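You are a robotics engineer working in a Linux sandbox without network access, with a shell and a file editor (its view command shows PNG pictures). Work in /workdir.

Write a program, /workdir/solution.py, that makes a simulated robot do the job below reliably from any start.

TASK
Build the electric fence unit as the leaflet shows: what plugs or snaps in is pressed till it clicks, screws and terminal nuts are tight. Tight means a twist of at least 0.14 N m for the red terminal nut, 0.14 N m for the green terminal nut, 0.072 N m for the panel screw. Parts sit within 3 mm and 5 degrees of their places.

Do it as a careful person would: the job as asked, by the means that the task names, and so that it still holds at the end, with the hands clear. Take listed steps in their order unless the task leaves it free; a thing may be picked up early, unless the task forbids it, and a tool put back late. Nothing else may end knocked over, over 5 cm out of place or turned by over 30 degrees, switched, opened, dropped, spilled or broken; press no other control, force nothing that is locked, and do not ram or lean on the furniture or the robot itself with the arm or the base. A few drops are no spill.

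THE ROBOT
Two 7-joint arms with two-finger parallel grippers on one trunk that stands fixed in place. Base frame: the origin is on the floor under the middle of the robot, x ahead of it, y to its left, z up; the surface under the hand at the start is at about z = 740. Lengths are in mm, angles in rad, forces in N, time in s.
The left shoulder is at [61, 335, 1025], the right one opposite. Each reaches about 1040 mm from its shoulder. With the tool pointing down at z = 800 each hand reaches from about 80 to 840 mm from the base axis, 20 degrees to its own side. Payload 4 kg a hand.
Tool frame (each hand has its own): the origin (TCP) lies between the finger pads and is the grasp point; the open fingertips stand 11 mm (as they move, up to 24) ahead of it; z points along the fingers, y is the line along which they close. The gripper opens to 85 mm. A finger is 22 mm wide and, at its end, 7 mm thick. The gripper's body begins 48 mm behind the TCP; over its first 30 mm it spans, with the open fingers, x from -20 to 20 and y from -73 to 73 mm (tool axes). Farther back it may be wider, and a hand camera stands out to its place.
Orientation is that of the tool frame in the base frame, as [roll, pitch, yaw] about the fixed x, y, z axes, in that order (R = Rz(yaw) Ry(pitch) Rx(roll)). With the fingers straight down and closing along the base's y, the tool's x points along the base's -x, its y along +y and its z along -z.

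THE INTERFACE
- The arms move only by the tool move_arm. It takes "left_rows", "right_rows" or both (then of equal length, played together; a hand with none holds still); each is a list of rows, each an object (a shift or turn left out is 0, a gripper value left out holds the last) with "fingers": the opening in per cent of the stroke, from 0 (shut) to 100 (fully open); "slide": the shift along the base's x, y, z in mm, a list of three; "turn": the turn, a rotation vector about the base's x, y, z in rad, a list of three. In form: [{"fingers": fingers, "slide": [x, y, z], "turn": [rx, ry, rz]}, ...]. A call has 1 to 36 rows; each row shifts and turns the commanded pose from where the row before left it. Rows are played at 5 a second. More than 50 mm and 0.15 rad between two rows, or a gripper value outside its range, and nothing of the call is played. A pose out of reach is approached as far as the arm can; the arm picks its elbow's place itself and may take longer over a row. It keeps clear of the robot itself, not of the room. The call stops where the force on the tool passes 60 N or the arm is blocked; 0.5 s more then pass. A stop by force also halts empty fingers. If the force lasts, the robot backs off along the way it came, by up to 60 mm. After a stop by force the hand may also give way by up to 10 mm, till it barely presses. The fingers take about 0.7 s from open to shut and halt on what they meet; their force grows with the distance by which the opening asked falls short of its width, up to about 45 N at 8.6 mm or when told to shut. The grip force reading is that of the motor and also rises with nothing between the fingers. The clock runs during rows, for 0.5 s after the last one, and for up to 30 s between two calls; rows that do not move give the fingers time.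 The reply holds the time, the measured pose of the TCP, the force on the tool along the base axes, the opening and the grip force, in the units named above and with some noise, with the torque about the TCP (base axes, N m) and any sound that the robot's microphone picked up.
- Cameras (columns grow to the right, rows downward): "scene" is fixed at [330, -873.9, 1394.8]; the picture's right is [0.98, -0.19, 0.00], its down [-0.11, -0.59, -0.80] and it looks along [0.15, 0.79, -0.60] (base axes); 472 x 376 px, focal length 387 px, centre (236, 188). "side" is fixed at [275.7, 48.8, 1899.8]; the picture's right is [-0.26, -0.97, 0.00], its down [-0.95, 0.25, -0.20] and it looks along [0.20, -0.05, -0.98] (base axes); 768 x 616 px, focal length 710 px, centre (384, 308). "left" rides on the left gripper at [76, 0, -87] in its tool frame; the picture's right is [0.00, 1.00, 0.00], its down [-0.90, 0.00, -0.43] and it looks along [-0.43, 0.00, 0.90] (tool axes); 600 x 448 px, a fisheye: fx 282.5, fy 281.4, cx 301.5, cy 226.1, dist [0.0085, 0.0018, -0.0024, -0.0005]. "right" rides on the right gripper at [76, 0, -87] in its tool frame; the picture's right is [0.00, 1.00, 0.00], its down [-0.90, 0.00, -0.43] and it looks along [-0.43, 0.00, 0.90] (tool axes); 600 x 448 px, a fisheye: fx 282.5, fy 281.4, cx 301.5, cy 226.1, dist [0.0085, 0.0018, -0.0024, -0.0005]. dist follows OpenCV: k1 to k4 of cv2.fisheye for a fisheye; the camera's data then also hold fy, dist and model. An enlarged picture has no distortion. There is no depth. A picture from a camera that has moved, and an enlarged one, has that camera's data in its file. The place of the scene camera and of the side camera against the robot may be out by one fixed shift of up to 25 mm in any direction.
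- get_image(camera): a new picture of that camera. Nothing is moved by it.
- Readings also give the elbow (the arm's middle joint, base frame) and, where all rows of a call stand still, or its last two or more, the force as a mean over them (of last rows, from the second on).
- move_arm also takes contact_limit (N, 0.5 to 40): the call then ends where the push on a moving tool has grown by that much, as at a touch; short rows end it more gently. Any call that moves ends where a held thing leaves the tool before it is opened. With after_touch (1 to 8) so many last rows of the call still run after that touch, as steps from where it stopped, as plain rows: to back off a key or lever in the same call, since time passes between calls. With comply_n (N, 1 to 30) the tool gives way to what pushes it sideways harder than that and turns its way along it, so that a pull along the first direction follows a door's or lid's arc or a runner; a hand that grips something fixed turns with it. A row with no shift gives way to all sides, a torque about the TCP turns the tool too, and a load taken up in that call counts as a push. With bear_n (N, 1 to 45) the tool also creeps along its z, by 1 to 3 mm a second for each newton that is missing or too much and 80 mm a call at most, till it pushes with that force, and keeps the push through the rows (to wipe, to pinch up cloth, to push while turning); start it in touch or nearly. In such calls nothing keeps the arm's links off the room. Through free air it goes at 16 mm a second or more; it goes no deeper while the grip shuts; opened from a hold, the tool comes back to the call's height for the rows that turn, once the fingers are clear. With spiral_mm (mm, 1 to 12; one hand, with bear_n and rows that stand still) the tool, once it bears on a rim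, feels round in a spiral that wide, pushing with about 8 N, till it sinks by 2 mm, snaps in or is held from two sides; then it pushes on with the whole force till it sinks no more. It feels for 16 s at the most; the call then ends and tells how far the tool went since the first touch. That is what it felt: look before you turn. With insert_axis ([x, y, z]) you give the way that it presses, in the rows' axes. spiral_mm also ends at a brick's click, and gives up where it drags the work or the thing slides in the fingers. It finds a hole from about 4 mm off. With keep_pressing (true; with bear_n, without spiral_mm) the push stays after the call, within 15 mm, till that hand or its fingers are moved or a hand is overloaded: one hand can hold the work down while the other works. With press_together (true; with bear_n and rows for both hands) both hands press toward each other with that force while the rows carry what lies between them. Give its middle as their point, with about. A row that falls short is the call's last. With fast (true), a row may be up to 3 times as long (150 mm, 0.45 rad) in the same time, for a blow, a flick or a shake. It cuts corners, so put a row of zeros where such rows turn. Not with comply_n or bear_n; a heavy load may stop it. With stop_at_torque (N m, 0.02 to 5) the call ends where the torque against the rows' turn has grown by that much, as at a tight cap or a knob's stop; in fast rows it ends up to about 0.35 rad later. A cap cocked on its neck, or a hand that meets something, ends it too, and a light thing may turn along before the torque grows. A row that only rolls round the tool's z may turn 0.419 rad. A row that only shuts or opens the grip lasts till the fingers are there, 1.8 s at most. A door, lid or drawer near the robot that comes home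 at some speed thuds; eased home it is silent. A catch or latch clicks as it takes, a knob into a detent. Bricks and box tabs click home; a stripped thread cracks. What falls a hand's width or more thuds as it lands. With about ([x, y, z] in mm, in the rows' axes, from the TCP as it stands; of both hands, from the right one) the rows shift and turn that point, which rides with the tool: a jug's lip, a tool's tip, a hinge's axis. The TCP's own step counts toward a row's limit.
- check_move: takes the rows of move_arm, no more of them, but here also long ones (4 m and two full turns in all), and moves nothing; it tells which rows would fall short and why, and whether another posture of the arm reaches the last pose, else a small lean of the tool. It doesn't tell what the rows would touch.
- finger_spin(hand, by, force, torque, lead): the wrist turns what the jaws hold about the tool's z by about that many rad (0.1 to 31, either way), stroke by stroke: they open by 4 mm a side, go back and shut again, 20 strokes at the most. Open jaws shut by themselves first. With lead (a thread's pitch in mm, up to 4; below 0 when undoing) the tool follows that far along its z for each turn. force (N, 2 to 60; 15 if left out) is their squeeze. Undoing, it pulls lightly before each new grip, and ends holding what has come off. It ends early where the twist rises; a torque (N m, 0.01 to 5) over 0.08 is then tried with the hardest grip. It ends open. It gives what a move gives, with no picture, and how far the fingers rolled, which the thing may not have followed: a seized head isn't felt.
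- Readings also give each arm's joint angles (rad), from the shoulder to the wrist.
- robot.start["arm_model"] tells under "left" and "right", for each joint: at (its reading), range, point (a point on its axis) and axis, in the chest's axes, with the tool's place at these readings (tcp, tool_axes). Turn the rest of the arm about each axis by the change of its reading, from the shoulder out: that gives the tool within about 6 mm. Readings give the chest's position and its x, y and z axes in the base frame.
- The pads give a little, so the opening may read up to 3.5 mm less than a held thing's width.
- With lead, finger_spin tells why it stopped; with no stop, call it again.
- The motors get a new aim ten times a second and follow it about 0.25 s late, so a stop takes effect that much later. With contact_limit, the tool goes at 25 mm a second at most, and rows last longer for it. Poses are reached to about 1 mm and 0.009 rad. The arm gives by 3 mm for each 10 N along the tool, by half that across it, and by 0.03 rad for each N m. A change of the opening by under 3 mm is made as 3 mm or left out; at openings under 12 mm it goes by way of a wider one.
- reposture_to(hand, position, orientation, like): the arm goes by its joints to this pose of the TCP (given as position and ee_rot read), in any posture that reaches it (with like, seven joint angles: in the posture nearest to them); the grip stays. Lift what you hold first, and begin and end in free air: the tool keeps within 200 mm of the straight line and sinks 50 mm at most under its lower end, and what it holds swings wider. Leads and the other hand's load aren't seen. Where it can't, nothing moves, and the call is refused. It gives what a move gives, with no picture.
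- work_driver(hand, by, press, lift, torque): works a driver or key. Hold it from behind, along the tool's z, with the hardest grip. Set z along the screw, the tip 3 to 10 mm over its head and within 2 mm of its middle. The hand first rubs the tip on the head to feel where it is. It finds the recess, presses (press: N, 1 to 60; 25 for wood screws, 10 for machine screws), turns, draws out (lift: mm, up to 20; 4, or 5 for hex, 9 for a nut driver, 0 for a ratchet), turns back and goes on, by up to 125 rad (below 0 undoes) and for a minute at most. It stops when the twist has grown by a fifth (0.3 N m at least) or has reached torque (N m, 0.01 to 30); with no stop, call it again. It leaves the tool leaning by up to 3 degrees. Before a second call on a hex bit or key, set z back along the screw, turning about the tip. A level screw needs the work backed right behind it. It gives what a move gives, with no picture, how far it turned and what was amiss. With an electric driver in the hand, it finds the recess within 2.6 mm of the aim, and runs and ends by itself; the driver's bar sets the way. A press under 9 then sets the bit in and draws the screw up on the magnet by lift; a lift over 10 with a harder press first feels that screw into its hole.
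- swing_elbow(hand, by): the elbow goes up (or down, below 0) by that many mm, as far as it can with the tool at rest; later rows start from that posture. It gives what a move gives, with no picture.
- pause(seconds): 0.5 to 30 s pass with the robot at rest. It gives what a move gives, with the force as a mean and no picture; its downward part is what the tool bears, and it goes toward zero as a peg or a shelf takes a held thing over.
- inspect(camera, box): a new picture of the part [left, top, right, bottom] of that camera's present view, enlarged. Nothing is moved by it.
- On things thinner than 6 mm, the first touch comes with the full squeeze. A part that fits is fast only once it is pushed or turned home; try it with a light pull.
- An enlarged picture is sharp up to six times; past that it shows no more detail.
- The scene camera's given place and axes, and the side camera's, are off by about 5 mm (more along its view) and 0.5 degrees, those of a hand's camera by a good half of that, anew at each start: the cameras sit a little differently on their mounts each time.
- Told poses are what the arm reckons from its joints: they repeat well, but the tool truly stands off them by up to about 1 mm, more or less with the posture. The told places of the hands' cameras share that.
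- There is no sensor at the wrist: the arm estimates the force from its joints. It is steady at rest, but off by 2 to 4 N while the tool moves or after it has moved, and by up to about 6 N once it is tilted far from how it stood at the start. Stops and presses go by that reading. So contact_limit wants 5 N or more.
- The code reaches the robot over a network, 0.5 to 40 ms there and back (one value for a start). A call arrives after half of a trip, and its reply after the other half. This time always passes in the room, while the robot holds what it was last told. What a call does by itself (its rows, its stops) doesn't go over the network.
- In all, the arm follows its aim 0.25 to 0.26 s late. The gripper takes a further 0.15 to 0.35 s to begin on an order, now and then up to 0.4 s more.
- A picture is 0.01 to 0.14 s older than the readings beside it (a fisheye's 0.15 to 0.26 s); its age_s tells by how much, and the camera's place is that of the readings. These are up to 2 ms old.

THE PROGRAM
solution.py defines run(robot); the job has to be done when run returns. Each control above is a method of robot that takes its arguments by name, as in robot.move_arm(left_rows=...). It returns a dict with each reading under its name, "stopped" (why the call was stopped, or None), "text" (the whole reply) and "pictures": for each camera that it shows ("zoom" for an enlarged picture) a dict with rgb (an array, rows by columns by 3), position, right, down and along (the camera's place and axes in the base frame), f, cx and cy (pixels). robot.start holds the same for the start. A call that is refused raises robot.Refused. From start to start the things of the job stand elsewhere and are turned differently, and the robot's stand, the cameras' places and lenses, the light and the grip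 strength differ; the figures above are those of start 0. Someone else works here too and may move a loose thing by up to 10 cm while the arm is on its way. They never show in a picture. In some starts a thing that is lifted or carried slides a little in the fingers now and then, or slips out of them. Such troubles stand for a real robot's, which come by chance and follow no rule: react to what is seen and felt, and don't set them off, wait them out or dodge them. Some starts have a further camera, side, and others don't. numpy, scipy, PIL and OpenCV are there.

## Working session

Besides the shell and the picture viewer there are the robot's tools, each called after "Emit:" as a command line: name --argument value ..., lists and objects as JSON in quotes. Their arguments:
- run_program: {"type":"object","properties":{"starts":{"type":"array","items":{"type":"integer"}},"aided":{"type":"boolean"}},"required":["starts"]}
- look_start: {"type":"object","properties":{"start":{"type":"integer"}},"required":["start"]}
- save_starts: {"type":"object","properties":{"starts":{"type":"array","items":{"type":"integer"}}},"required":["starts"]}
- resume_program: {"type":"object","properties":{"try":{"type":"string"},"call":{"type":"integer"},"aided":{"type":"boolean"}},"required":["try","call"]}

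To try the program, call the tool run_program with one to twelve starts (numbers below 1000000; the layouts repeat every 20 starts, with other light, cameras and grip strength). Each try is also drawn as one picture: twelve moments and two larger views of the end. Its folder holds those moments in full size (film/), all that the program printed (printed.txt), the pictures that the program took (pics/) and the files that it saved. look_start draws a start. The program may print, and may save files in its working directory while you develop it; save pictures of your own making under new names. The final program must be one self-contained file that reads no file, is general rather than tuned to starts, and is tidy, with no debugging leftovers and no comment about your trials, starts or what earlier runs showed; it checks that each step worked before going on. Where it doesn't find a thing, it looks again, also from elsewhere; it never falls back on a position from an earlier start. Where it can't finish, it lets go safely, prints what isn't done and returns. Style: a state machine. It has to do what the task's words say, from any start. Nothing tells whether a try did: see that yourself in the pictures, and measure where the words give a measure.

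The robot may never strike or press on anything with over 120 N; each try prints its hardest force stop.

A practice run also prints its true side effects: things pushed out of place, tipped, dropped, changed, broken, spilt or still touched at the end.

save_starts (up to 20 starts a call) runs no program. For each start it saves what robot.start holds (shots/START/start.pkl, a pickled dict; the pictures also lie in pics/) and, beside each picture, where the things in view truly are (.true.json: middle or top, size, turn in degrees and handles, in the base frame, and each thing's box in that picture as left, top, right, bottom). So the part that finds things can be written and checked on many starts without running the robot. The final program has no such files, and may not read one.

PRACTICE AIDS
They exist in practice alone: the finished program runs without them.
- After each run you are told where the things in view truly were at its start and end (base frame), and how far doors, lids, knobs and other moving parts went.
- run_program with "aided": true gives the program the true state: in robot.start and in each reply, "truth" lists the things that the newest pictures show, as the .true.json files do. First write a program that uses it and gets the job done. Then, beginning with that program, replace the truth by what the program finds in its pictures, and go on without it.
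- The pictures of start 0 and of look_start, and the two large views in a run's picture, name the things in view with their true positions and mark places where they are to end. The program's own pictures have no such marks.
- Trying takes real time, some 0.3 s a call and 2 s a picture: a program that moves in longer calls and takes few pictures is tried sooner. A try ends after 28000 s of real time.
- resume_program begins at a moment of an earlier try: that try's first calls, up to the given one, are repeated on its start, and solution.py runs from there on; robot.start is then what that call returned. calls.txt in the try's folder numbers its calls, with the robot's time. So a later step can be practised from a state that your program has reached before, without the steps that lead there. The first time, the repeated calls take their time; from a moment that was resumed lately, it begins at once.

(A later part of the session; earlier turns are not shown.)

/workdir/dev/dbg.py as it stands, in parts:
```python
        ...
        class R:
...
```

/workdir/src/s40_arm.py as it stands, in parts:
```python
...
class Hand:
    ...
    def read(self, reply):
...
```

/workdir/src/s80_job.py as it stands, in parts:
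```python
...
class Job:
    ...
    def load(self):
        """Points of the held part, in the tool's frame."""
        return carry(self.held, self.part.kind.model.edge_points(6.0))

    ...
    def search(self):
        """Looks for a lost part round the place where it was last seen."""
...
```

View /workdir/pics/m.png

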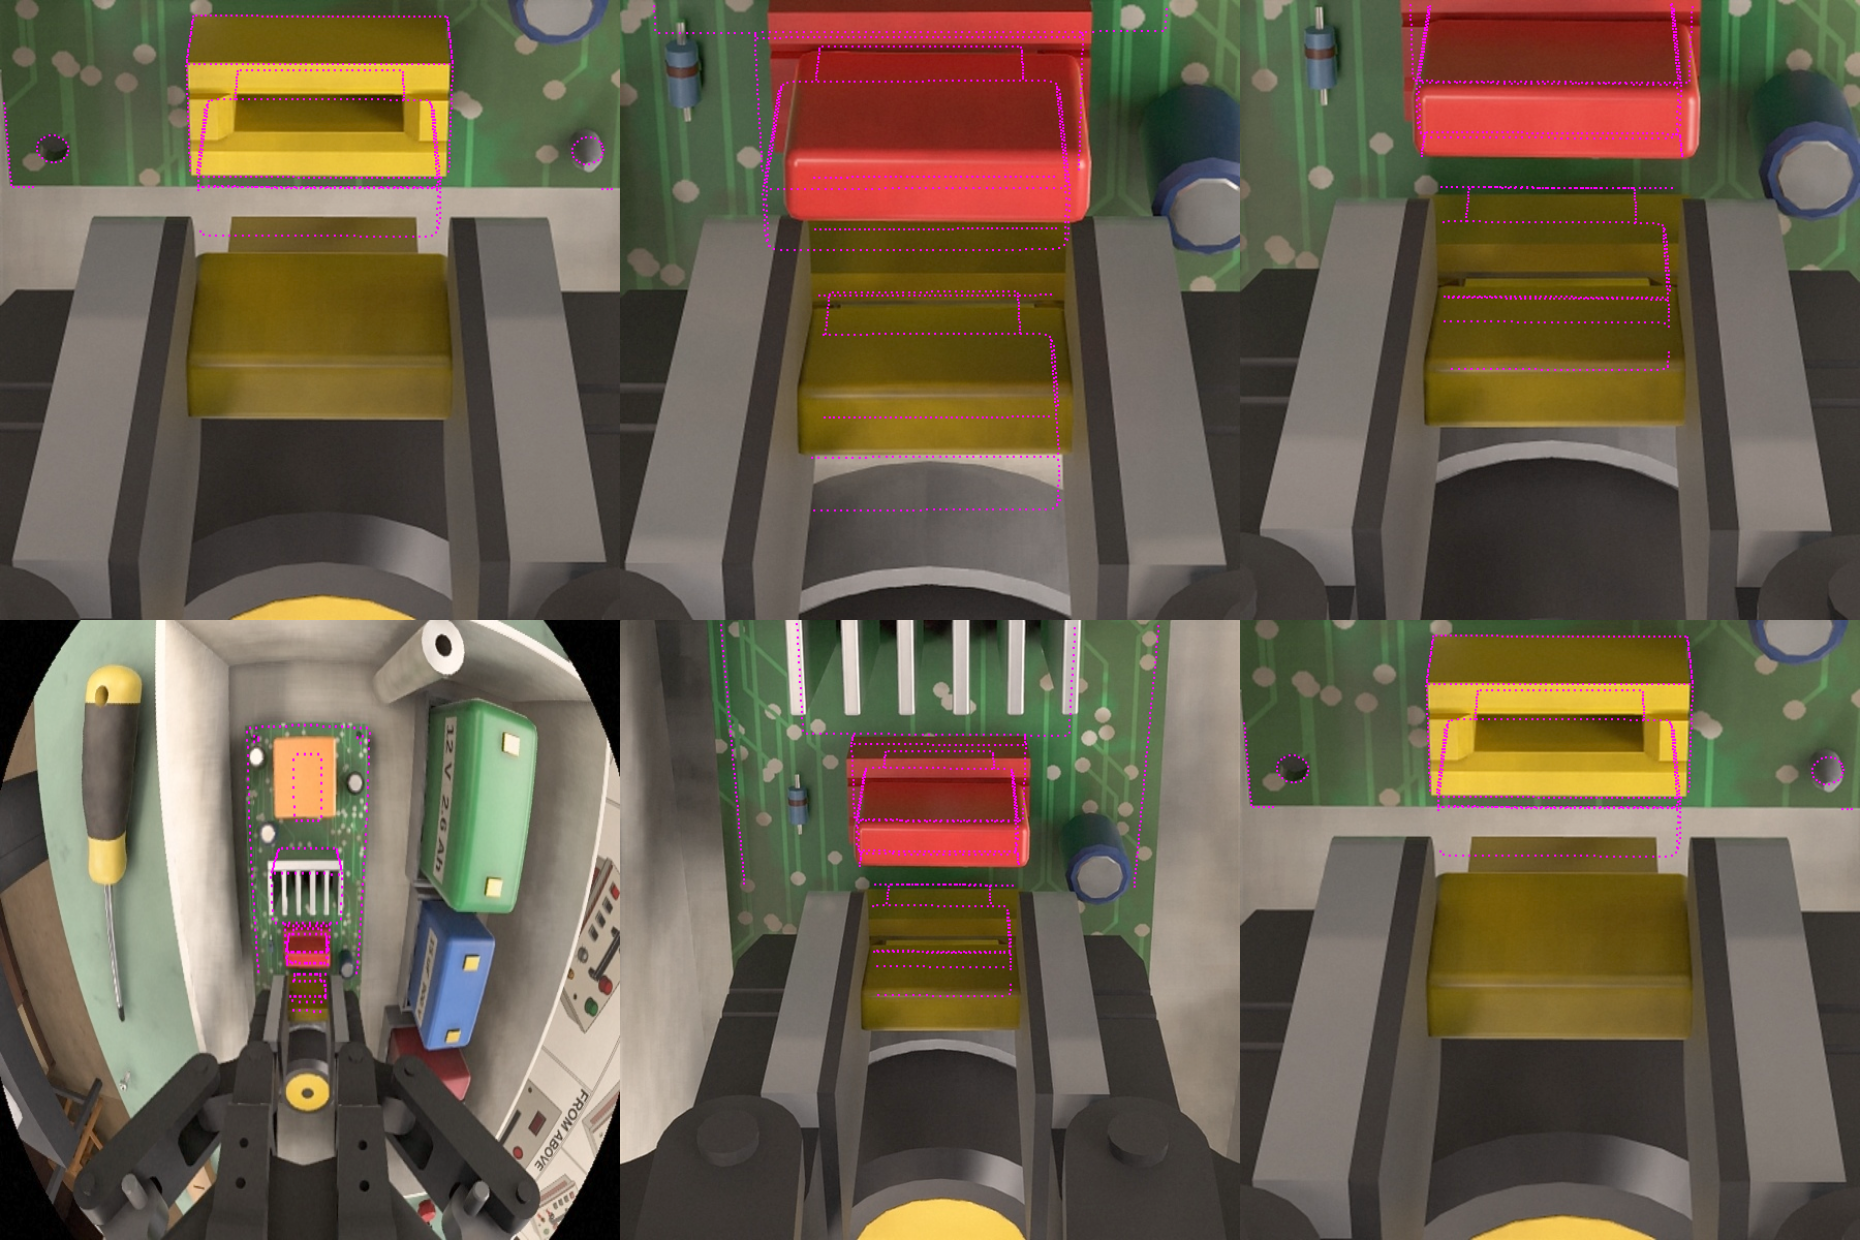

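```bash
cd /workdir; cat > dev/tins.py <<'E'
"""tins.py PATTERN kinds: table of insertions"""
import re,glob,sys,pickle,numpy as np
np.set_printoptions(precision=1,suppress=True,linewidth=200,sign=' ')
def vec(s): return np.array([float(x) for x in re.search(r'\[(.*?)\]',s).group(1).split()])
for kind in sys.argv[2:]:
  print('=====',kind)
  for run in sorted(glob.glob('runs/'+sys.argv[1])):
    L=open(run+'/log.txt').read().split('\n'); step=''; tools={}
    helds=sorted(glob.glob(run+'/v*_held_*'),key=lambda f:int(re.search(r'/v(\d+)',f).group(1))); k=-1; out=None
    for l in L:
        if l.startswith('      ~'):
            m=re.search(r"'heard': '(.*?)'",l)
            if m and out: out+=' H:'+m.group(1)
            hand=l.split()[1]; continue
        w=l.split()
        if len(w)<2: continue
        if w[1]=='==':
            step=' '.join(w[3:5])
            if w[2] in('verify','withdraw','sight','recover','tighten') and out:
                if kind in step and 'pressed' in out: print(run[-2:],hand,out,w[2] if w[2]!='verify' else '')
                out=None
            if w[2]=='push' and out: out+=' PUSH'
        elif w[1:3]==['in','hand']:
            k+=1
            if k<len(helds):
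                d=pickle.load(open(helds[k],'rb')); R=d['tool'][:3,:3]
            if out is None: out=f"{step[:7]:7} lean {np.degrees(np.arccos(-R[2,2])):2.0f} hand {R.T@vec(l)} raw {float(l.split('raw')[1].split()[0]):4.1f} sw {R.T@vec(l.split('raw')[1])}"
        elif w[1]=='parent' and out: out+=f" par z{vec(l)[2]:4.1f} {w[-1]:4}"
        elif w[1]=='touch' and out: out+=f" touch {w[2]:>4}"
        elif w[1]=='pressed' and out: v=vec(l); out+=f" pressed{w[2] if w[2]!='0' else ''} {(R.T@(v*(1,1,0)))[:2]} {w[3]}"
E
python3 dev/tins.py '030*' fuse relay | cut -c1-260
```

```text
===== fuse
66 r red fus lean  0 hand [-0.1  0.3  0.5] raw -2.9 sw [ 0.   2.9  0.2] par z-0.9 0.85 touch  5.9 pressed [-0.2  0.8] 4.7 withdraw
66 r red fus lean  3 hand [-0.4  0.3  0.8] raw -4.5 sw [ 0.1  1.6  0.1] par z-1.1 0.87 touch  5.5 pressed [ 0.6  0.7] 2.3 H:snap pressed28 [ 1.4  1.1] -3.6 
66 r yellow  lean  0 hand [-0.3 -0.1  0.3] raw -2.0 sw [-0.2  1.   0.3] par z-1.0 0.88 touch  6.7 H:snap pressed [ 1.   1.5] -0.6 
68 l red fus lean  0 hand [-0.2 -0.2  0.1] raw -0.3 sw [-0.1  0.2  0.6] par z-1.0 0.93 touch  6.6 H:snap pressed [ 0.3 -0.6] -0.4 
68 l yellow  lean  0 hand [ 0.3  0.3  0.4] raw -1.9 sw [-0.2  0.4  0.3] par z-0.8 0.93 touch  6.9 H:snap pressed [ 0.2 -0.4] 0.1 
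72 r red fus lean  0 hand [ 0.3 -0.1  0.4] raw -1.6 sw [-0.   0.3  0.1] par z-0.7 0.89 touch  6.1 H:snap pressed [ 0.8  1. ] -0.9 
72 r yellow  lean  0 hand [-0.2  0.5  0.3] raw -1.7 sw [-0.1  0.9  0.3] par z-0.9 0.92 touch  6.4 H:snap pressed [ 0.2  0.5] -0.4 
74 r red fus lean  0 hand [-0.3  0.   0.1] raw -1.0 sw [-0.   0.5 -0. ] par z-0.8 0.91 touch  5.6 H:snap pressed [-0.1  0.8] -0.8 
74 r yellow  lean  0 hand [ 0.1  0.4  0.5] raw -2.5 sw [-0.1  0.7 -0.1] par z-1.1 0.91 touch  7.1 H:snap pressed [ 0.3  0.9] 0.0 
77 l red fus lean  0 hand [-0.9  0.5  0.6] raw -3.9 sw [-0.1  3.3 -0. ] par z-0.6 0.93 touch  6.3 H:snap pressed [ 0.3 -0.6] -0.8 
77 l yellow  lean  1 hand [-0.   0.8  0.2] raw -1.0 sw [ 0.1  0.4  0.1] par z-0.5 0.92 touch  6.5 H:snap pressed [-0.1 -0.8] -0.3 
81 r red fus lean  0 hand [ 0.2  0.1  0.3] raw -1.0 sw [-0.1  0.3  0. ] par z-0.7 0.9  touch  6.0 pressed [-0.3  0.8] 4.7 withdraw
81 r red fus lean  1 hand [-1.5 -0.2  2.6] raw -4.4 sw [ 0.1  1.8 -0.2] par z-0.6 0.87 touch  3.3 pressed [ 0.3  1.2] 0.2 H:snap pressed28 [ 0.7  1.5] -5.3 
81 r yellow  lean  0 hand [-0.1 -0.2  0.2] raw -1.2 sw [ 0.   0.6  0.2] par z-0.8 0.91 touch  5.9 pressed [ 1.1  1.3] 3.0 H:snap pressed28 [ 1.7  1.7] -2.4 
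82 r red fus lean  0 hand [ 0.2  0.4  0.5] raw -2.2 sw [-0.2  0.5  0.1] par z-0.5 0.89 touch  5.8 H:snap pressed [ 0.   0.6] -0.9 
82 r yellow  lean  0 hand [-0.3  0.4  0.5] raw -2.6 sw [-0.1  1.1  0.1] par z-0.6 0.91 touch  6.2 H:snap pressed [ 0.1  0.7] -0.4 
83 r red fus lean  0 hand [-0.   0.4  0.5] raw -2.6 sw [ 0.1  1.3 -0.1] par z-0.9 0.89 touch  6.2 H:snap pressed [ 0.5  0.1] -0.3 
83 r yellow  lean  0 hand [ 0.7  0.4  0.7] raw -2.6 sw [ 0.   0.9 -0. ] par z-0.8 0.91 touch  6.3 H:snap pressed [-0.2  0.3] -0.1 
85 r red fus lean  0 hand [-0.   0.2  0.4] raw -2.2 sw [ 0.2  1.9 -0.2] par z-0.6 0.89 touch  5.8 H:snap pressed [ 0.2  0.5] -1.0 
85 r yellow  lean  0 hand [-0.1  0.8  0.4] raw -1.8 sw [-0.2  0.9  0.4] par z-0.7 0.9  touch  5.8 H:snap pressed [ 0.6  0.7] -0.9 
90 r red fus lean  0 hand [ 0.  -0.2  0.5] raw -2.7 sw [-0.1  1.4 -0. ] par z-0.5 0.89 touch  6.4 pressed [ 0.5  0.9] 6.0 withdraw
90 r red fus lean  2 hand [-0.4  0.2  0.7] raw -4.6 sw [ 0.1  1.3 -0.1] par z-0.8 0.89 touch  5.9 pressed [ 0.2  0.7] 4.7 H:snap pressed2.5 [-0.9  0.2] -1.5 
90 r yellow  lean  0 hand [ 0.2  0.6  0.6] raw -2.9 sw [-0.1  1.4  0.4] par z-0.8 0.9  touch  6.9 pressed [ 0.7  0.3] 5.8 withdraw
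90 r yellow  lean  2 hand [-0.3 -0.   0.3] raw -2.3 sw [-0.   0.1  0.1] par z-0.5 0.9  touch  5.8 pressed [ 1.   0.9] 4.7 pressed2.5 [ 4.   0.8] 2.1 pressed28 [ 5.1  1.2] -1.9 pressed36 [ 5.1  1.1] -2.7 withdraw
90 r yellow  lean  2 hand [ 4.2  1.  -4.8] raw  5.1 sw [-0.8  2.3 -2.5] par z 0.9 0.53 touch  9.3 pressed [-20.2   9.9] 9.3 pressed2.5 [-21.6  13.3] 9.1 pressed5.0 [-17.1   8.9] 9.6 withdraw
90 r yellow  lean  6 hand [-2.3 -1.4  6.7] raw -7.0 sw [-0.2 21.   1.2] par z-0.6 0.9  touch  5.9 H:snap pressed [ 0.6  0.8] 0.3 
===== relay
66 r relay   lean 12 hand [ 0.   0.5  0.3] raw -1.0 sw [-0.3  0.5  0.2] par z-1.0 0.83 touch  6.7 H:snap pressed [ 0.7 -0.1] 0.3 
68 l relay   lean  0 hand [ 0.1  0.5  0.3] raw -1.1 sw [-0.   0.9 -0.2] par z-1.0 0.84 touch  6.3 H:snap pressed [ 0.5 -0.4] 0.2 
72 r relay   lean 12 hand [ 1.1  0.5  0.9] raw -1.9 sw [ 0.1 -0.5  0.8] par z-0.9 0.88 touch  8.9 H:snap pressed [ 1.5  0.3] 2.5 
74 r relay   lean  0 hand [ 0.2  0.1 -0.5] raw  2.1 sw [ 0.6 -0.5  0.3] par z-0.7 0.93 touch  6.7 H:snap pressed [ 0.8  0.1] 0.7 
77 l relay   lean  0 hand [ 0.4  1.   0.5] raw -1.6 sw [-0.2  1.1 -0.4] par z-1.1 0.83 touch  6.8 H:snap pressed [ 0.7 -0.3] 0.7 
81 r relay   lean 12 hand [ 0.6 -0.2  0.1] raw  0.2 sw [ 0.2 -1.3  0.3] par z-0.8 0.89 touch  7.3 H:snap pressed [ 0.9  0.6] 1.1 
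82 l relay   lean  0 hand [ 0.3  0.3  0.6] raw -1.9 sw [-0.2  0.7 -0.5] par z-1.4 0.8  touch  6.8 H:snap pressed [ 0.6 -0.7] 0.3 
83 r relay   lean  0 hand [-0.1  0.1  0.2] raw -1.1 sw [-0.4  0.8  0.3] par z-0.8 0.94 touch  6.3 H:snap pressed [ 0.6  0.4] 0.3 
85 r relay   lean  0 hand [ 0.1 -0.1  0.3] raw -0.8 sw [ 0.4  1.1 -0.1] par z-0.5 0.92 touch  6.0 H:snap pressed [ 0.8 -0.1] 0.1 
90 l relay   lean  0 hand [ 0.5  0.4  0.6] raw -2.0 sw [-0.5  0.5  0.3] par z-1.0 0.87 touch  6.5 pressed [ 0.9 -0.4] 3.6 H:snap pressed28 [ 0.8 -0.3] 0.2 
```

```bash
cd /workdir; python3 dev/tins.py '030*' lamp knob display screw nut | cut -c1-220
```

```text
===== lamp
66 r lamp    lean  0 hand [-0.1  0.5 -0.1] raw  0.4 sw [-0.3  0.3  1.3] par z-0.2 0.89 touch  0.7 H:snap pressed [-0.  -0.1] -0.2 
68 r lamp    lean  0 hand [-0.2  0.4 -0.2] raw  0.5 sw [-0.1  0.3 -2. ] par z 0.0 0.9  touch  9.7 H:snap pressed [-0.3 -0. ] -0.4 
72 r lamp    lean  0 hand [-0.1  0.2 -0.1] raw  0.6 sw [-0.1  0.4 -1.4] par z-0.2 0.89 touch 10.3 pressed [-0.1 -0.8] 10.3 withdraw
72 r lamp    lean  0 hand [ 0.1 -0.  -0.1] raw  0.5 sw [ 0.   0.  -0.5] par z-0.1 0.92 touch  0.8 H:snap pressed [-0.3 -0.1] -0.2 
74 r lamp    lean  6 hand [ 0.  -0.1  0. ] raw -0.1 sw [ 0.4  0.6 -2.2] par z-0.0 0.97 touch  0.4 H:snap pressed [-0.1  0.2] -0.8 
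77 r lamp    lean  0 hand [ 0.2 -0.1  0.1] raw -0.3 sw [ 0.3  0.3  0.6] par z-0.1 0.91 touch 10.5 pressed [ 2.6 -0.7] 9.5 withdraw
77 r lamp    lean  0 hand [-0.9  0.  -0.2] raw -0.2 sw [-0.1 -8.3  1.8] par z-0.4 0.91 touch  0.8 H:snap pressed [ 0.3  0.1] 0.1 
81 r lamp    lean  0 hand [ 0.1 -0.1 -0. ] raw  0.1 sw [ 0.   0.3 -2.1] par z-0.0 0.91 touch  0.9 H:snap pressed [-0.2 -0.1] -0.1 
82 r lamp    lean  0 hand [-0.6 -0.2 -0.2] raw  0.4 sw [ 0.7  0.2  1.8] par z 0.2 0.9  touch 10.2 H:snap pressed [ 0.3  0.2] 0.2 
83 r lamp    lean  0 hand [-0.2 -0.2 -0.1] raw  0.2 sw [ 0.5  0.4  2.2] par z-0.0 0.88 touch  1.2 H:snap pressed [ 0.  -0.3] -0.0 
85 r lamp    lean  6 hand [ 0.1  0.6 -0.1] raw  0.3 sw [-0.6  0.5 -0. ] par z 0.2 0.93 touch 10.4 pressed [ 0.6  0.3] 10.3 withdraw
85 r lamp    lean  5 hand [ 0.  0. -0.] raw  0.2 sw [-0.1  0.1 -0.1] par z 0.2 0.91 touch 10.3 pressed [ 1.   0.7] 10.2 H:snap pressed2.5 [-1.4 -0.1] -0.8 
90 r lamp    lean  0 hand [-0.6  0.5 -0.2] raw  0.4 sw [-0.3  0.4  1.2] par z 0.1 0.91 touch 10.5 pressed [ 0.7  0. ] 10.4 withdraw
90 r lamp    lean  0 hand [ 0. -0. -0.] raw  0.2 sw [ 0.1  0.1  0.5] par z 0.1 0.88 touch  0.7 pressed [-0.2  0.1] 0.5 H:snap pressed28 [-0.5 -0.1] -1.0 
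===== knob
66 r knob    lean  6 hand [ 0.5  0.6  0.5] raw -1.2 sw [-0.4  0.1  0.3] par z-0.2 0.88 touch  1.8 H:snap pressed [ 0.5  0.1] 0.3 
68 r knob    lean  0 hand [ 0.3 -0.   0.5] raw -1.2 sw [ 0.1 -0.1 -0.5] par z-0.0 0.87 touch  1.8 H:snap pressed [ 0.7 -0. ] 0.6 
72 r knob    lean  6 hand [-0.2  0.3  0. ] raw -0.1 sw [-0.2  0.3  0.3] par z-0.1 0.91 touch  0.9 H:snap pressed [ 0.4 -0. ] 0.1 
74 r knob    lean  0 hand [-0.1  0.  -0. ] raw  0.1 sw [-0.2 -0.2 -0.1] par z-0.1 0.84 touch  1.0 H:snap pressed [ 0.4 -0.6] -0.1 
77 r knob    lean  0 hand [ 0.2 -0.   0.6] raw -1.9 sw [-0.2  0.3 -0.2] par z-0.3 0.86 touch  1.2 H:snap pressed [ 0.4  0.2] -0.4 
81 r knob    lean  1 hand [ 0.3 -0.1  0.5] raw -1.5 sw [-0.1  0.4  0.2] par z 0.0 0.87 touch  1.0 H:snap pressed [ 0.2 -0.3] -0.4 
82 r knob    lean  0 hand [ 0.4  0.5  0.6] raw -1.8 sw [-0.3  0.6 -0.2] par z-0.0 0.87 touch  1.5 pressed [ 0.7 -0.2] 1.1 H:snap pressed28 [ 0.4 -0.2] -0.5 
83 r knob    lean  0 hand [ 0.4 -0.6  0.4] raw -1.3 sw [-0.3  0.2  0.3] par z-0.1 0.89 touch  2.1 H:snap pressed [ 0.6 -0.1] 0.6 
85 r knob    lean  0 hand [ 0.2  0.2  0.4] raw -1.2 sw [-0.1  0.  -0.1] par z-0.0 0.87 touch  1.4 H:snap pressed [ 0.3 -0.2] -0.0 
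90 r knob    lean  0 hand [ 0.3  0.1  0.6] raw -2.0 sw [ 0.2  0.3 -0.2] par z-0.1 0.84 touch  1.5 H:snap pressed [ 0.4 -0.2] 0.2 
===== display
66 l display lean  6 hand [ 0.5 -0.4  0.2] raw -0.1 sw [ 0.3  0.7  0.1] par z 0.0 0.75 touch  2.3 pressed [ 0.5  0.6] 1.9 H:snap pressed28 [ 0.1  0. ] 0.8 
68 l display lean  6 hand [ 0.6 -0.2  0.1] raw  0.1 sw [-0.3 -0.5 -0.3] par z-0.2 0.88 touch  1.7 pressed [ 0.3 -0.5] 1.3 H:snap pressed28 [-0.1 -0.2] 0.4 
72 l display lean  0 hand [ 0.5  0.1  0.3] raw -0.5 sw [ 0.2 -0.4 -0.2] par z 0.1 0.85 touch  1.8 pressed [ 0.  -0.4] 1.5 H:snap pressed28 [-0.1 -0.5] 0.5 
74 r display lean 12 hand [-0.   0.2 -0.2] raw  0.6 sw [ 0.   0.3  0. ] par z-0.4 0.83 touch  2.4 pressed [ 0.3  0. ] 1.9 H:snap pressed28 [ 0.1 -0.2] 0.9 
77 l display lean  6 hand [ 0.6  0.7  0.4] raw -0.7 sw [-0.4 -0.2 -0.4] par z-0.0 0.84 touch  2.5 H:snap pressed [ 0.3  0.1] 1.5 
81 l display lean  0 hand [-0.   0.1  0.1] raw -0.3 sw [-0.6 -0.3 -0. ] par z 0.2 0.89 touch  2.1 pressed [-0.2 -0.4] 1.8 H:snap pressed28 [-0.2 -0.1] 0.8 
82 l display lean  0 hand [ 1.   0.1  0.8] raw -1.5 sw [ 0.4 -0.2  0.1] par z-0.4 0.88 touch  2.2 pressed [ 0.  -0.3] 2.0 H:snap pressed28 [ 0.3  0.2] 1.0 
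83 r display lean  0 hand [ 0.  -0.1 -0.1] raw  0.3 sw [ 0.4 -0.1 -0.4] par z 0.2 0.81 touch  1.8 pressed [-0.4  0.4] 1.3 H:snap pressed28 [-0.1  0.4] 0.5 
85 r display lean  0 hand [ 0.5  0.9  0.5] raw -1.4 sw [ 0.2 -0.5  0.3] par z 0.2 0.82 touch  3.1 pressed [ 0.3  0.2] 2.6 H:snap pressed28 [ 0.5 -0.1] 1.9 
90 r display lean 12 hand [ 0.   0.6 -0.1] raw  0.4 sw [ 0.   0.5  0.7] par z 0.1 0.72 touch  2.2 pressed [-0.  -0.4] 1.9 pressed28 [ 0.4 -0.5] 1.7 H:snap pressed36 [-0.1 -0.2] 0.4 
===== screw
66 r screw   lean 20 hand [ 0.2  0.2  0.1] raw  0.2 sw [ 0.1 -0.3 -0.1] par z 0.1 0.77 touch  0.6 pressed [-0.1  0.2] 0.5 tighten
66 r screw   lean 12 hand [-0.  -0.1 -0.1] raw  1.7 sw [ 0.8 -0.3  0.3] par z 0.1 0.85 touch  0.8 pressed [ 0.  -0.1] 0.7 tighten
68 r screw   lean  6 hand [ 0.1  0.2 -0.1] raw  1.5 sw [ 1.6 -0.9  0.2] par z 0.0 0.8  touch  0.9 pressed [ 0.1 -0.1] 0.9 tighten
72 l screw   lean 12 hand [-0.4 -0.6 -0.3] raw  2.2 sw [ 0.3 -0.4  0. ] par z-0.2 0.86 touch  0.5 pressed [ 0.  -0.1] 0.4 tighten
72 r screw   lean  0 hand [ 0.3 -0.1  0. ] raw  0.5 sw [-0.3 -0.8  0.3] par z-0.1 0.84 touch  0.8 pressed [ 0.4 -0.5] 0.8 tighten
74 r screw   lean 12 hand [ 0.1 -0.  -0. ] raw  0.9 sw [-2.3 -0.5 -0.9] par z 0.6 0.89 touch -0.2 pressed [-0.4 -0.2] -0.3 tighten
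74 r screw   lean  0 hand [ 0.2  0.6  0. ] raw  1.1 sw [ 2.7 -1.1 -0. ] par z 0.0 0.82 touch  0.2 pressed [ 0.   0.2] 0.2 tighten
77 l screw   lean  0 hand [ 0.3 -0.3  0.1] raw  0.8 sw [ 2.  -1.1 -0.1] par z-0.8 0.83 touch  0.5 pressed [ 0.7  0.2] 0.5 tighten
77 r screw   lean  6 hand [-0.1  0.5 -0.1] raw  0.7 sw [-0.1 -0.7 -0.2] par z-0.0 0.85 touch  1.5 pressed [-0.   0.3] 1.5 tighten
81 l screw   lean  0 hand [ 0.3  0.3  0.1] raw  0.3 sw [-0.  -0.6  0. ] par z 0.4 0.84 touch  3.9 pressed [-0.  -0.4] 0.6 tighten
81 r screw   lean  0 hand [-0.  -0.1 -0.1] raw  2.1 sw [ 0.1 -0.7  0.2] par z 0.0 0.81 touch  0.2 pressed [ 0.8 -0.4] 0.2 tighten
82 l screw   lean  0 hand [ 0.5 -0.2  0.2] raw  0.3 sw [-2.6 -0.5  0.1] par z 0.2 0.81 touch  1.0 pressed [-0.2  0.6] 1.0 tighten
82 l screw   lean  0 hand [ 0.3 -0.   0. ] raw  0.9 sw [-0.2 -1.  -0. ] par z 0.4 0.86 touch -0.0 pressed [ 0.3  0.3] -0.1 tighten
83 r screw   lean  0 hand [ 0.1 -0.1 -0. ] raw  1.2 sw [ 0.9 -1.4 -0.1] par z 0.1 0.76 touch -0.0 pressed [ 0.4  0.2] -0.0 tighten
83 r screw   lean  0 hand [ 0.2 -0.1  0. ] raw  1.5 sw [-0.4 -0.8 -0.1] par z 0.3 0.81 touch  0.0 pressed [ 0.3  0.1] 0.0 tighten
85 r screw   lean  0 hand [ 0.1 -0.8  0.2] raw -3.4 sw [ 0.2  0.4 -0.3] par z 0.9 0.8  touch  0.0 pressed [-0.6 -0.2] 0.0 tighten
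85 r screw   lean  0 hand [ 0.3  0.1  0. ] raw  0.6 sw [-0.4 -0.8  0.1] par z 0.3 0.83 touch  0.6 pressed [ 0.   0.2] 0.6 tighten
90 l screw   lean  0 hand [ 0.3 -0.2  0. ] raw  1.0 sw [-1.7 -0.4  0.1] par z-0.1 0.81 touch  1.0 pressed [-0.2  0.1] 1.0 tighten
90 r screw   lean  0 hand [ 0.1  0.4 -0.1] raw  1.4 sw [-0.3 -1.1  0.1] par z 0.2 0.82 touch  0.4 pressed [ 0.5 -0.1] 0.4 tighten
===== nut
66 r red nut lean 12 hand [-0.2 -0.  -0.1] raw -0.1 sw [-0.   0.2 -0.1] par z 0.1 0.67 touch -0.8 pressed [ 0.2 -0.1] -0.8 tighten
66 r green n lean 12 hand [-0.4  0.  -0.1] raw -0.3 sw [-0.1  0.3  0.4] par z-0.1 0.71 touch  0.0 pressed [ 0.3 -0.1] 0.0 tighten
68 r red nut lean 20 hand [-0.  -0.  -0.2] raw  0.6 sw [-0.1 -0.1  0.2] par z 0.4 0.85 touch -1.2 pressed [-0.1 -0.3] -1.2 tighten
68 l green n lean 12 hand [ 0.1 -0.5  0.1] raw -0.4 sw [ 0.3  0.1  0. ] par z 0.1 0.73 touch -0.7 pressed [ 0.1  0.1] -0.7 tighten
72 r red nut lean 12 hand [ 0.3 -0.5  0.4] raw -0.7 sw [-0.2  0.1  0.5] par z 0.3 0.77 touch -0.5 pressed [ 0.4  0.2] -0.5 tighten
72 r green n lean  6 hand [ 0.   0.   0.1] raw -0.2 sw [-0.1  0.1  0.8] par z 0.2 0.7  touch -0.5 pressed [ 0.3  0.3] -0.4 tighten
74 r red nut lean  6 hand [-0.2 -0.2 -0.1] raw  0.1 sw [-0.2  0.   0.1] par z 0.5 0.72 touch -1.1 pressed [ 0.1  0.2] -1.1 tighten
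74 r green n lean  6 hand [ 0.1  0.1 -0.1] raw  0.2 sw [ 0.3  0.1  0.3] par z 0.2 0.72 touch -0.8 pressed [-0.   0.1] -0.8 tighten
77 r red nut lean 30 hand [-0.2  0.3  0.1] raw -0.7 sw [ 0.1  0.  -0.1] par z 0.2 0.91 touch -0.1 pressed [-0.2 -0.2] -0.1 tighten
77 r green n lean 12 hand [ 0.1  0.1  0.1] raw -0.4 sw [ 0.3  0.2 -0.4] par z-0.2 0.83 touch  0.1 pressed [ 0.3  0.1] 0.1 tighten
81 r red nut lean 12 hand [ 0.1 -0.1  0.2] raw -0.6 sw [ 0.3  0.   0.3] par z 0.2 0.77 touch -0.3 pressed [-0.4 -0.5] -0.3 tighten
81 r green n lean  6 hand [ 0.4  0.2  0.3] raw -0.8 sw [ 0.   0.   0.2] par z 0.2 0.69 touch  0.0 pressed [-0.1  0.1] 0.0 tighten
82 r red nut lean  6 hand [ 0.1  0.5  0.2] raw -0.4 sw [-0.4  0.   0.6] par z 0.4 0.54 touch -0.7 pressed [-0.9 -0.7] -0.8 tighten
82 r green n lean  6 hand [ 0.2  0.7  0.3] raw -0.7 sw [-0.1 -0.2 -0.4] par z 0.3 0.67 touch -0.3 pressed [-0.1 -0. ] -0.3 tighten
83 r red nut lean  0 hand [ 0.3 -0.3  0.2] raw -0.6 sw [-0.2 -0.   0.6] par z 0.3 0.71 touch -0.4 pressed [ 0.5 -0. ] -0.4 tighten
83 r green n lean  0 hand [-0.3 -0.5 -0.1] raw  0.1 sw [ 0.4 -0.1  0.1] par z-0.1 0.75 touch -0.5 pressed [-0.3 -0.1] -0.5 tighten
85 r red nut lean  0 hand [ 0.3  0.2  0.3] raw -0.5 sw [-0.1 -0.1 -0.3] par z 0.6 0.81 touch -0.6 pressed [ 0. -0.] -0.6 tighten
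85 r green n lean  0 hand [-0.3  0.1  0.1] raw -0.2 sw [-0.2 -0.1 -0.4] par z 0.4 0.8  touch -0.6 pressed [ 0.3  0.1] -0.6 tighten
90 r red nut lean 12 hand [-0.1  0.1  0. ] raw -0.3 sw [ 0.1  0.1 -0.4] par z 0.3 0.68 touch -0.3 pressed [ 0.2 -0. ] -0.4 tighten
90 r green n lean  6 hand [ 0.1  0.   0.1] raw -0.3 sw [ 0.1  0.1 -0.2] par z-0.1 0.76 touch -0.1 pressed [ 0.2  0. ] -0.1 tighten
```

```bash
cd /workdir; python3 dev/tins.py '030*' rocker board panel siren transformer battery capacitor | cut -c1-190
```

```text
===== rocker
66 l red roc lean  6 hand [-0.  -0.5  0. ] raw -0.3 sw [ 0.4 -0.3  0.1] par z 0.1 0.87 touch  0.9 pressed [ 1.   0.3] 0.6 H:snap pressed28 [ 0.7 -0.1] -0.4 
66 l black r lean  0 hand [ 0.7  0.4  0.3] raw -0.4 sw [-0.5  0.1 -0.5] par z 0.1 0.89 touch  0.2 H:snap pressed [ 0.2  0.2] -1.0 
66 l black r lean  0 hand [-0.1 -0.6  0. ] raw -0.3 sw [ 0.   0.2  1. ] par z-0.1 0.89 touch  0.6 H:snap pressed [ 0.3 -0.1] -0.7 
66 r black r lean  0 hand [ 0.   0.  -0.1] raw  0.1 sw [ 0.1 -0.3 -0.1] par z-0.0 0.91 touch  0.1 H:snap pressed [ 0.1 -0. ] -1.0 
68 l red roc lean  0 hand [-0.1 -0.1 -0. ] raw -0.2 sw [-0.   0.1 -1.1] par z-0.5 0.9  touch  0.7 H:snap pressed [ 0.3 -0.2] -0.2 
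68 l black r lean  0 hand [-0.3  0.  -0.5] raw  1.3 sw [ 0.3 -0.   0.1] par z-0.7 0.88 touch -0.1 H:snap pressed [-0.1 -0.5] -0.6 
68 l black r lean 12 hand [ 0.2  0.1  0.3] raw -0.9 sw [ 0.4 -0.1  0.1] par z-0.6 0.9  touch  1.6 H:snap pressed [ 0.6 -0.1] 0.4 
68 l black r lean  6 hand [ 0.1  0.2  0.1] raw -0.3 sw [ 0.5 -0.3 -0.3] par z-0.5 0.91 touch  1.1 H:snap pressed [ 0.5 -0. ] 0.0 
72 l red roc lean  0 hand [ 0.4 -0.3  0.2] raw -0.3 sw [ 0.2 -0.1  0.7] par z-0.1 0.91 touch  0.5 H:snap pressed [ 0.5 -0.1] -0.6 
72 l black r lean  0 hand [ 0.2 -0.2  0.1] raw  0.0 sw [-0.   0.1  0.1] par z-0.3 0.89 touch  0.5 H:snap pressed [ 0.2 -0.4] -0.6 
72 l black r lean  0 hand [-0.1  0.1  0.1] raw -0.5 sw [ 0.   0.1 -0. ] par z-0.3 0.88 touch  1.0 H:snap pressed [ 0.4 -0. ] -0.0 
72 r black r lean  0 hand [ 0.1 -0.3 -0. ] raw  0.4 sw [ 0.2 -0.3 -0.5] par z-0.2 0.91 touch  0.4 H:snap pressed [ 0.2  0.1] -0.7 
74 r red roc lean  1 hand [ 0.2  0.2  0. ] raw  0.1 sw [-0.1 -0.6  0.5] par z-0.2 0.83 touch  0.6 H:snap pressed [ 0.5  0.1] -0.6 
74 r black r lean  6 hand [ 0.5  0.7  0.2] raw -0.3 sw [ 0.1 -0.1  0.2] par z-0.2 0.9  touch  0.7 H:snap pressed [ 0.3  0.4] -0.4 
74 r black r lean  0 hand [ 0.3 -0.5  0. ] raw  0.1 sw [ 0.5  0.1  0.7] par z-0.3 0.92 touch  0.3 H:snap pressed [ 0.3  0.2] -0.6 
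74 r black r lean  0 hand [ 0.6  0.   0.2] raw -0.1 sw [-0.1 -0.4  0.1] par z-0.3 0.94 touch  0.6 H:snap pressed [ 0.1  0. ] -0.4 
77 l red roc lean  0 hand [-0.5  0.  -0.1] raw -0.0 sw [ 0.4  0.  -1. ] par z-0.4 0.92 touch  0.8 pressed [ 0.5  0.1] -0.5 pressed28 [ 0.5  0. ] -0.5 pressed36 [ 0.5  0.1] -0.6 H:snap PUSH 
77 l black r lean 12 hand [ 0.  -0.4 -0.1] raw  0.4 sw [ 0.6  0.1 -0.9] par z-0.3 0.9  touch  0.4 H:snap pressed [ 0.1 -0. ] -0.7 
77 l black r lean 12 hand [ 0.2  0.6  0.2] raw -0.5 sw [-0.2 -0.1  0. ] par z-0.5 0.8  touch  1.0 pressed [ 0.3 -0. ] 0.9 pressed28 [ 0.3 -0. ] 0.8 pressed36 [ 0.3 -0. ] 0.8 PUSH H:snap 
77 r black r lean  6 hand [ 0.5 -0.1  0.5] raw -1.2 sw [-0.  -0.2 -0.3] par z-0.1 0.9  touch  1.0 H:snap pressed [ 0.6 -0.2] -0.1 
81 l red roc lean  0 hand [-1.  -1.  -0.2] raw -0.2 sw [ 0. -0. -0.] par z-0.2 0.93 touch  0.8 H:snap pressed [ 0.4 -0.1] -0.0 
81 l black r lean  0 hand [-0.1 -0.7 -0.3] raw  1.0 sw [-0.2  0.1 -0.7] par z-0.2 0.87 touch  0.8 pressed [ 0.1 -0.3] 0.7 pressed28 [ 0.1 -0.3] 0.6 pressed36 [ 0.1 -0.3] 0.6 PUSH H:snap 
81 r black r lean  6 hand [ 0.2  0.1  0. ] raw  0.3 sw [ 0.  -0.3 -0. ] par z 0.3 0.89 touch  0.3 pressed [ 0.1  0.1] -0.9 pressed28 [ 0.1  0.1] -1.0 pressed36 [ 0.2  0.1] -1.0 H:snap PUSH 
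81 r black r lean  1 hand [-0.   0.3 -0.1] raw  0.6 sw [-0.2 -0.2  0.2] par z-0.2 0.93 touch  0.3 pressed [ 0.5  0.3] 0.0 H:snap pressed28 [ 0.3  0.1] -0.7 
82 r red roc lean  6 hand [ 0.1 -0.3 -0.1] raw  0.1 sw [ 0.4 -0.5 -0.5] par z-0.0 0.89 touch  0.5 pressed [ 0.3 -0.1] 0.2 H:snap pressed28 [ 0.1 -0.3] -0.8 
82 r black r lean  0 hand [-0.2  0.6 -0.6] raw  1.7 sw [ 0.   0.4 -0.4] par z 0.1 0.84 touch -0.2 pressed [-0.3 -0.4] -0.3 pressed28 [-0.3 -0.4] -0.4 pressed36 [-0.3 -0.4] -0.4 PUSH H:snap 
82 r black r lean  0 hand [-0.4  0.2 -0.3] raw  0.9 sw [ 0.2 -0.1 -0.1] par z 0.0 0.92 touch  0.2 pressed [ 0.4  0.2] -0.1 H:snap pressed28 [ 0.3  0.3] -0.3 H:pop 
82 r black r lean  1 hand [ 0.4  0.5  0.2] raw -0.4 sw [ 0.  -0.2 -0.8] par z-0.1 0.94 touch  0.8 H:snap pressed [ 0.5  0.1] -0.2 
83 r red roc lean  0 hand [ 0.2 -0.4  0.2] raw -0.6 sw [ 0.1  0.1  0.1] par z 0.0 0.8  touch  0.8 H:snap pressed [ 0.9  0.2] -0.5 
83 r black r lean  0 hand [-0.1  0.4  4.3] raw -4.6 sw [ 0.3  0.1  0.3] par z 0.2 0.83 touch  0.3 H:snap pressed [ 0.3 -0.3] -0.9 
83 r black r lean  0 hand [-0.5  0.1 -0.2] raw  0.3 sw [-0.1 -0.1  0.2] par z 0.2 0.93 touch  0.2 pressed [ 0.1  0.1] -0.7 pressed28 [ 0.2  0.1] -0.8 pressed36 [ 0.2  0.2] -0.8 PUSH H:snap 
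83 r black r lean  0 hand [ 0.2 -0.4  0.1] raw -0.2 sw [ 0.1 -0.   0.2] par z-0.1 0.91 touch  1.0 H:snap pressed [ 0.3  0.5] -0.5 
85 r red roc lean  0 hand [ 0.5  0.2  0.2] raw -0.4 sw [-0.1 -0.2  0.1] par z 0.2 0.8  touch  0.4 H:snap pressed [ 0.4 -0.2] -0.6 
85 r black r lean  0 hand [-0.3  0.3 -0.2] raw  0.5 sw [-0.1 -0.2  0.1] par z 0.1 0.87 touch  0.1 pressed [ 0.4  0.7] -0.3 H:snap pressed28 [ 0.2  0.5] -0.4 H:pop 
85 r black r lean  1 hand [ 0.4 -0.5  0.1] raw  0.1 sw [ 0.3 -0.1 -0.2] par z 0.1 0.89 touch  0.3 pressed [ 0.4  0. ] -0.7 pressed28 [ 0.4  0. ] -0.7 pressed36 [ 0.4  0. ] -0.8 PUSH H:snap 
85 r black r lean  0 hand [ 0.4  0.9 -0.2] raw  0.8 sw [-0.4  0.5  0.8] par z 0.2 0.93 touch -0.1 H:snap pressed [ 0.1  0.4] -0.7 
90 r red roc lean  0 hand [-0.   0.5  0.1] raw -0.1 sw [-0.7  0.1  0.1] par z 0.1 0.88 touch  0.8 H:snap pressed [ 0.2 -0.1] -0.4 
90 r black r lean  0 hand [ 0.3  0.3  0.3] raw -0.8 sw [-0.3 -0.2  0.5] par z 0.4 0.83 touch  0.7 pressed [ 0.8  0.5] 0.5 H:snap pressed28 [ 0.7  0.3] -0.5 
90 r black r lean  0 hand [-0.4  0.7 -0.1] raw  0.1 sw [ 0.1 -0.2  0.7] par z-0.1 0.93 touch  0.8 pressed [ 0.7  0.1] 0.5 H:snap pressed28 [ 0.5 -0.1] -0.4 
90 r black r lean 12 hand [ 0.6 -0.3  0.4] raw -0.8 sw [ 0.6 -0.2  0.9] par z 0.1 0.89 touch  1.7 pressed [ 0.4  0.4] 1.2 H:snap pressed28 [ 0.6  0. ] 0.1 
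===== board
66 l board   lean  0 hand [ 0.   0.6  0.3] raw -0.4 sw [-0.1 -0.1  0.4] par z-0.1 0.77 touch -0.6 pressed [ 0.4 -1.1] -0.6 
68 l board   lean  0 hand [ 0.1  0.1  0.1] raw -0.2 sw [-0.2  0.   0.2] par z-0.7 0.79 touch -0.5 pressed [ 0.2 -0.4] -0.6 
72 l board   lean  0 hand [-0.5 -0.7 -0. ] raw -0.1 sw [ 0.1 -0.   0. ] par z-0.2 0.76 touch -0.4 pressed [-0.1 -0.8] -0.5 
74 l board   lean  0 hand [ 0.  -0.3  0.1] raw -0.1 sw [-0.2 -0.1 -0.1] par z 0.2 0.74 touch -1.3 pressed [-0.5  0.8] -1.3 
77 l board   lean  0 hand [-0.4 -0.3 -0.2] raw  0.3 sw [-0.2  0.  -0.2] par z-0.2 0.81 touch -0.8 pressed [ 0.3 -1. ] -0.7 
81 l board   lean  0 hand [ 0.5 -0.3  0.5] raw -0.6 sw [-0.1  0.1  0.1] par z-0.1 0.78 touch -0.5 pressed [ 0.4 -0.5] -0.6 
82 l board   lean  0 hand [ 0.1  0.5  0.5] raw -0.8 sw [-0.  -0.   0.1] par z-0.7 0.78 touch -0.3 pressed [-0.4  0. ] -0.4 
83 l board   lean  0 hand [-0.1 -0.1  0.3] raw -0.5 sw [-0.1 -0.1  0.1] par z-0.1 0.76 touch -0.3 pressed [ 0.8 -0.7] -0.3 
85 l board   lean  0 hand [-0.3  0.   0.1] raw -0.3 sw [-0.1 -0.3 -0. ] par z 0.3 0.74 touch -0.8 pressed [-0.7  0.8] -1.0 
90 l board   lean  0 hand [-0.2 -0.2 -0.3] raw  0.4 sw [-0.1 -0.   0. ] par z-0.2 0.74 touch -0.8 pressed [ 0.1 -0.2] -0.8 
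===== panel
66 l panel   lean  0 hand [-0.5 -0.1  0.1] raw -0.1 sw [-0.1 -0.   0.1] touch -0.1 pressed [-0.3 -0.3] -0.1 
68 l panel   lean  0 hand [ 0.1 -0.1  0.3] raw -0.3 sw [-0.2 -0.1  0. ] touch  0.2 pressed [-0.1 -0.5] 0.2 
72 l panel   lean  0 hand [-0.2 -0.1  0.4] raw -0.4 sw [-0.  -0.1  0.2] touch -0.4 pressed [ 0.3 -0.8] -0.4 
74 l panel   lean 20 hand [ 0.1 -0.1  0.2] raw -0.2 sw [-0.2 -0.  -0. ] touch -0.0 pressed [-0.3 -0. ] -0.1 
77 l panel   lean 12 hand [ 0.2  0.  -0.1] raw  0.1 sw [-0.2 -0.1 -0.2] touch -0.8 pressed [-0.3 -0.1] -0.8 
81 l panel   lean  0 hand [-0.5 -0.4  4.1] raw -4.1 sw [ 0.  -0.6 -0.1] touch  0.5 pressed [ 0.4 -0.7] 0.5 
82 l panel   lean  0 hand [-0.1 -0.3  0.7] raw -0.7 sw [-0.  -0.2  0. ] touch -0.1 pressed [-0.4 -0.9] -0.1 
83 l panel   lean  0 hand [ 0.3 -0.3  0.4] raw -0.4 sw [-0.2  0.1  0.3] touch -0.0 pressed [ 0.   0.2] -0.0 
85 l panel   lean  1 hand [-0.1 -0.2  0.6] raw -0.5 sw [-0.1  0.2 -0. ] touch  0.1 pressed [-0.3  0.4] 0.0 
90 r panel   lean 12 hand [ 0.7  0.  -0.4] raw  0.5 sw [ 0.2  0.2 -0.1] touch  0.1 pressed [ 0.7  0.4] 0.1 
===== siren
83 r siren   lean  0 hand [ 0.2  0.2  0.2] raw -0.3 sw [ 0.  -0.4  0.1] par z-0.1 0.76 touch  6.0 pressed [ 0.7 -0.1] -7.2 
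===== transformer
66 r transfo lean 12 hand [ 0.6  0.3 -0.1] raw  0.5 sw [-0.2  0.1  0.1] par z 0.3 0.65 touch -1.3 pressed [ 0.8 -0.2] -1.3 
68 r transfo lean 12 hand [-0.2 -0.2  2. ] raw -2.0 sw [ 0.  -1.1  0.2] par z 0.5 0.81 touch -1.0 pressed [-0.1 -0.6] -1.1 
72 r transfo lean  6 hand [ 0.  -0.2 -0.9] raw  1.5 sw [-0.1 -0.3 -0. ] par z 0.4 0.65 touch -1.8 pressed [ 0.3  0.5] -1.8 
77 l transfo lean 12 hand [ 0.1  0.1 -0.6] raw  1.1 sw [-0.3 -0.2  0. ] par z-0.0 0.81 touch -1.2 pressed [ 0.7  0. ] -1.2 
81 r transfo lean  6 hand [-0.8 -0.3  5.8] raw -5.9 sw [-0.2  0.2  0.2] par z 0.4 0.61 touch -0.9 pressed [-0.  -0.1] -1.0 
82 r transfo lean 12 hand [ 0.3  0.5 -0.5] raw  1.0 sw [-0.2 -0.1 -0.1] par z 0.2 0.58 touch -1.1 pressed [-0.1 -0.7] -1.2 
83 r transfo lean  0 hand [ 0.   0.3  0.4] raw -0.8 sw [-0.1  0.4 -0. ] par z-0.0 0.82 touch -0.5 pressed [ 0.6  0.5] -0.6 
85 r transfo lean  0 hand [ 0.1  0.3  0.1] raw -0.1 sw [-0.3  0.2  0.1] par z-0.2 0.91 touch -0.7 pressed [-0.2  0.4] -0.7 
90 r transfo lean  0 hand [-0.1 -0.3 -0.3] raw  0.3 sw [ 0.3  0.4  0. ] par z 0.3 0.81 touch -1.2 pressed [-0.1  0.2] -1.3 
===== battery
66 l battery lean  6 hand [-0.3  0.2  4.2] raw -4.2 sw [-0.   0.2  0. ] par z 0.2 0.85 touch -1.4 pressed [ 0.1 -0.1] -1.5 
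68 l battery lean  0 hand [-0.4 -0.3  0. ] raw -0.1 sw [ 0.1  0.  -0. ] par z-0.2 0.81 touch -1.3 pressed [ 0.8  0.1] -1.4 
72 l battery lean  0 hand [ 0.5 -0.1 -0.3] raw  0.4 sw [ 0.1  0.1  0.2] par z 0.4 0.83 touch -1.6 pressed [-0.2 -0.9] -1.7 
74 l battery lean 20 hand [ 0.7 -0.1  0.1] raw  0.3 sw [-0.3  0.1  0.1] par z 0.1 0.78 touch -1.4 pressed [ 0.3 -0.7] -1.5 
77 l battery lean  0 hand [ 0.5 -0.4 -0.3] raw  0.6 sw [ 0.4  0.4  0.2] par z 0.2 0.88 touch -1.8 pressed [ 0.1 -0.7] -2.1 
81 l battery lean  0 hand [ 0.3 -0.5 -0.2] raw  0.3 sw [ 0.6 -0.  -0.1] par z 0.3 0.82 touch -1.5 pressed [ 0.2 -0.4] -1.6 
82 l battery lean  0 hand [ 0.2 -0.2  0.4] raw -0.7 sw [ 0.1  0.   0.1] par z 0.1 0.73 touch -1.6 pressed [ 0.3 -0.7] -1.7 
83 l battery lean  0 hand [-0.1 -0.2  0.8] raw -1.2 sw [-0.   0.1 -0. ] par z 0.6 0.7  touch -1.7 pressed [-0.1 -0.4] -1.9 
85 l battery lean  0 hand [ 0.  -0.4 -0.1] raw  0.2 sw [ 0.1 -0.   0. ] par z-0.1 0.9  touch -1.0 pressed [ 1.  -0.6] -1.0 
90 l battery lean 20 hand [-0.1 -0.3 -0.2] raw  0.3 sw [ 0.  -0.   0.2] par z 0.2 0.84 touch -1.4 pressed [ 0.1 -0.4] -1.5 
===== capacitor
68 l capacit lean  6 hand [ 0.1  0.2 -0. ] raw  0.1 sw [-0.1 -0.1  0.3] par z-0.2 0.88 touch -0.8 pressed [-0.1  1.2] -0.8 
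72 l capacit lean  0 hand [-0.1 -0.1  5.7] raw -5.8 sw [ 0.1  0.1 -0.2] par z 0.2 0.81 touch -0.7 pressed [-0. -0.] -0.8 
74 r capacit lean 20 hand [ 0.1  0.4 -0.2] raw  0.4 sw [-0.1 -0.1  0.1] par z 0.3 0.78 touch  0.1 pressed [ 0.7  0.5] -0.1 
81 r capacit lean 20 hand [ 0.1  0.3  0.4] raw -0.7 sw [-0.3 -0.  -0.2] par z 0.3 0.77 touch -0.0 pressed [ 1.   0.8] -0.2 
82 r capacit lean 12 hand [ 0.   0.7  0.3] raw -0.6 sw [ 0.1 -0.1  0.2] par z 0.0 0.92 touch  0.1 pressed [ 0.6  0.8] 0.1 
83 r capacit lean  6 hand [-0.3  0.3  0.8] raw -1.7 sw [-0.3 -0.2  0.5] par z 0.2 0.83 touch  0.3 pressed [ 0.4  0.2] 0.2 
85 r capacit lean  0 hand [ 0.2  0.6  0.3] raw -0.6 sw [-0.2  0.  -0.2] par z 0.1 0.93 touch -0.1 pressed [ 0.6  0.3] -0.1 
90 r capacit lean 20 hand [-0.1 -0.6  0.6] raw -1.2 sw [-0.3 -0.   0.1] par z 0.1 0.86 touch  0.5 pressed [ 0.5  1. ] 0.6 
```

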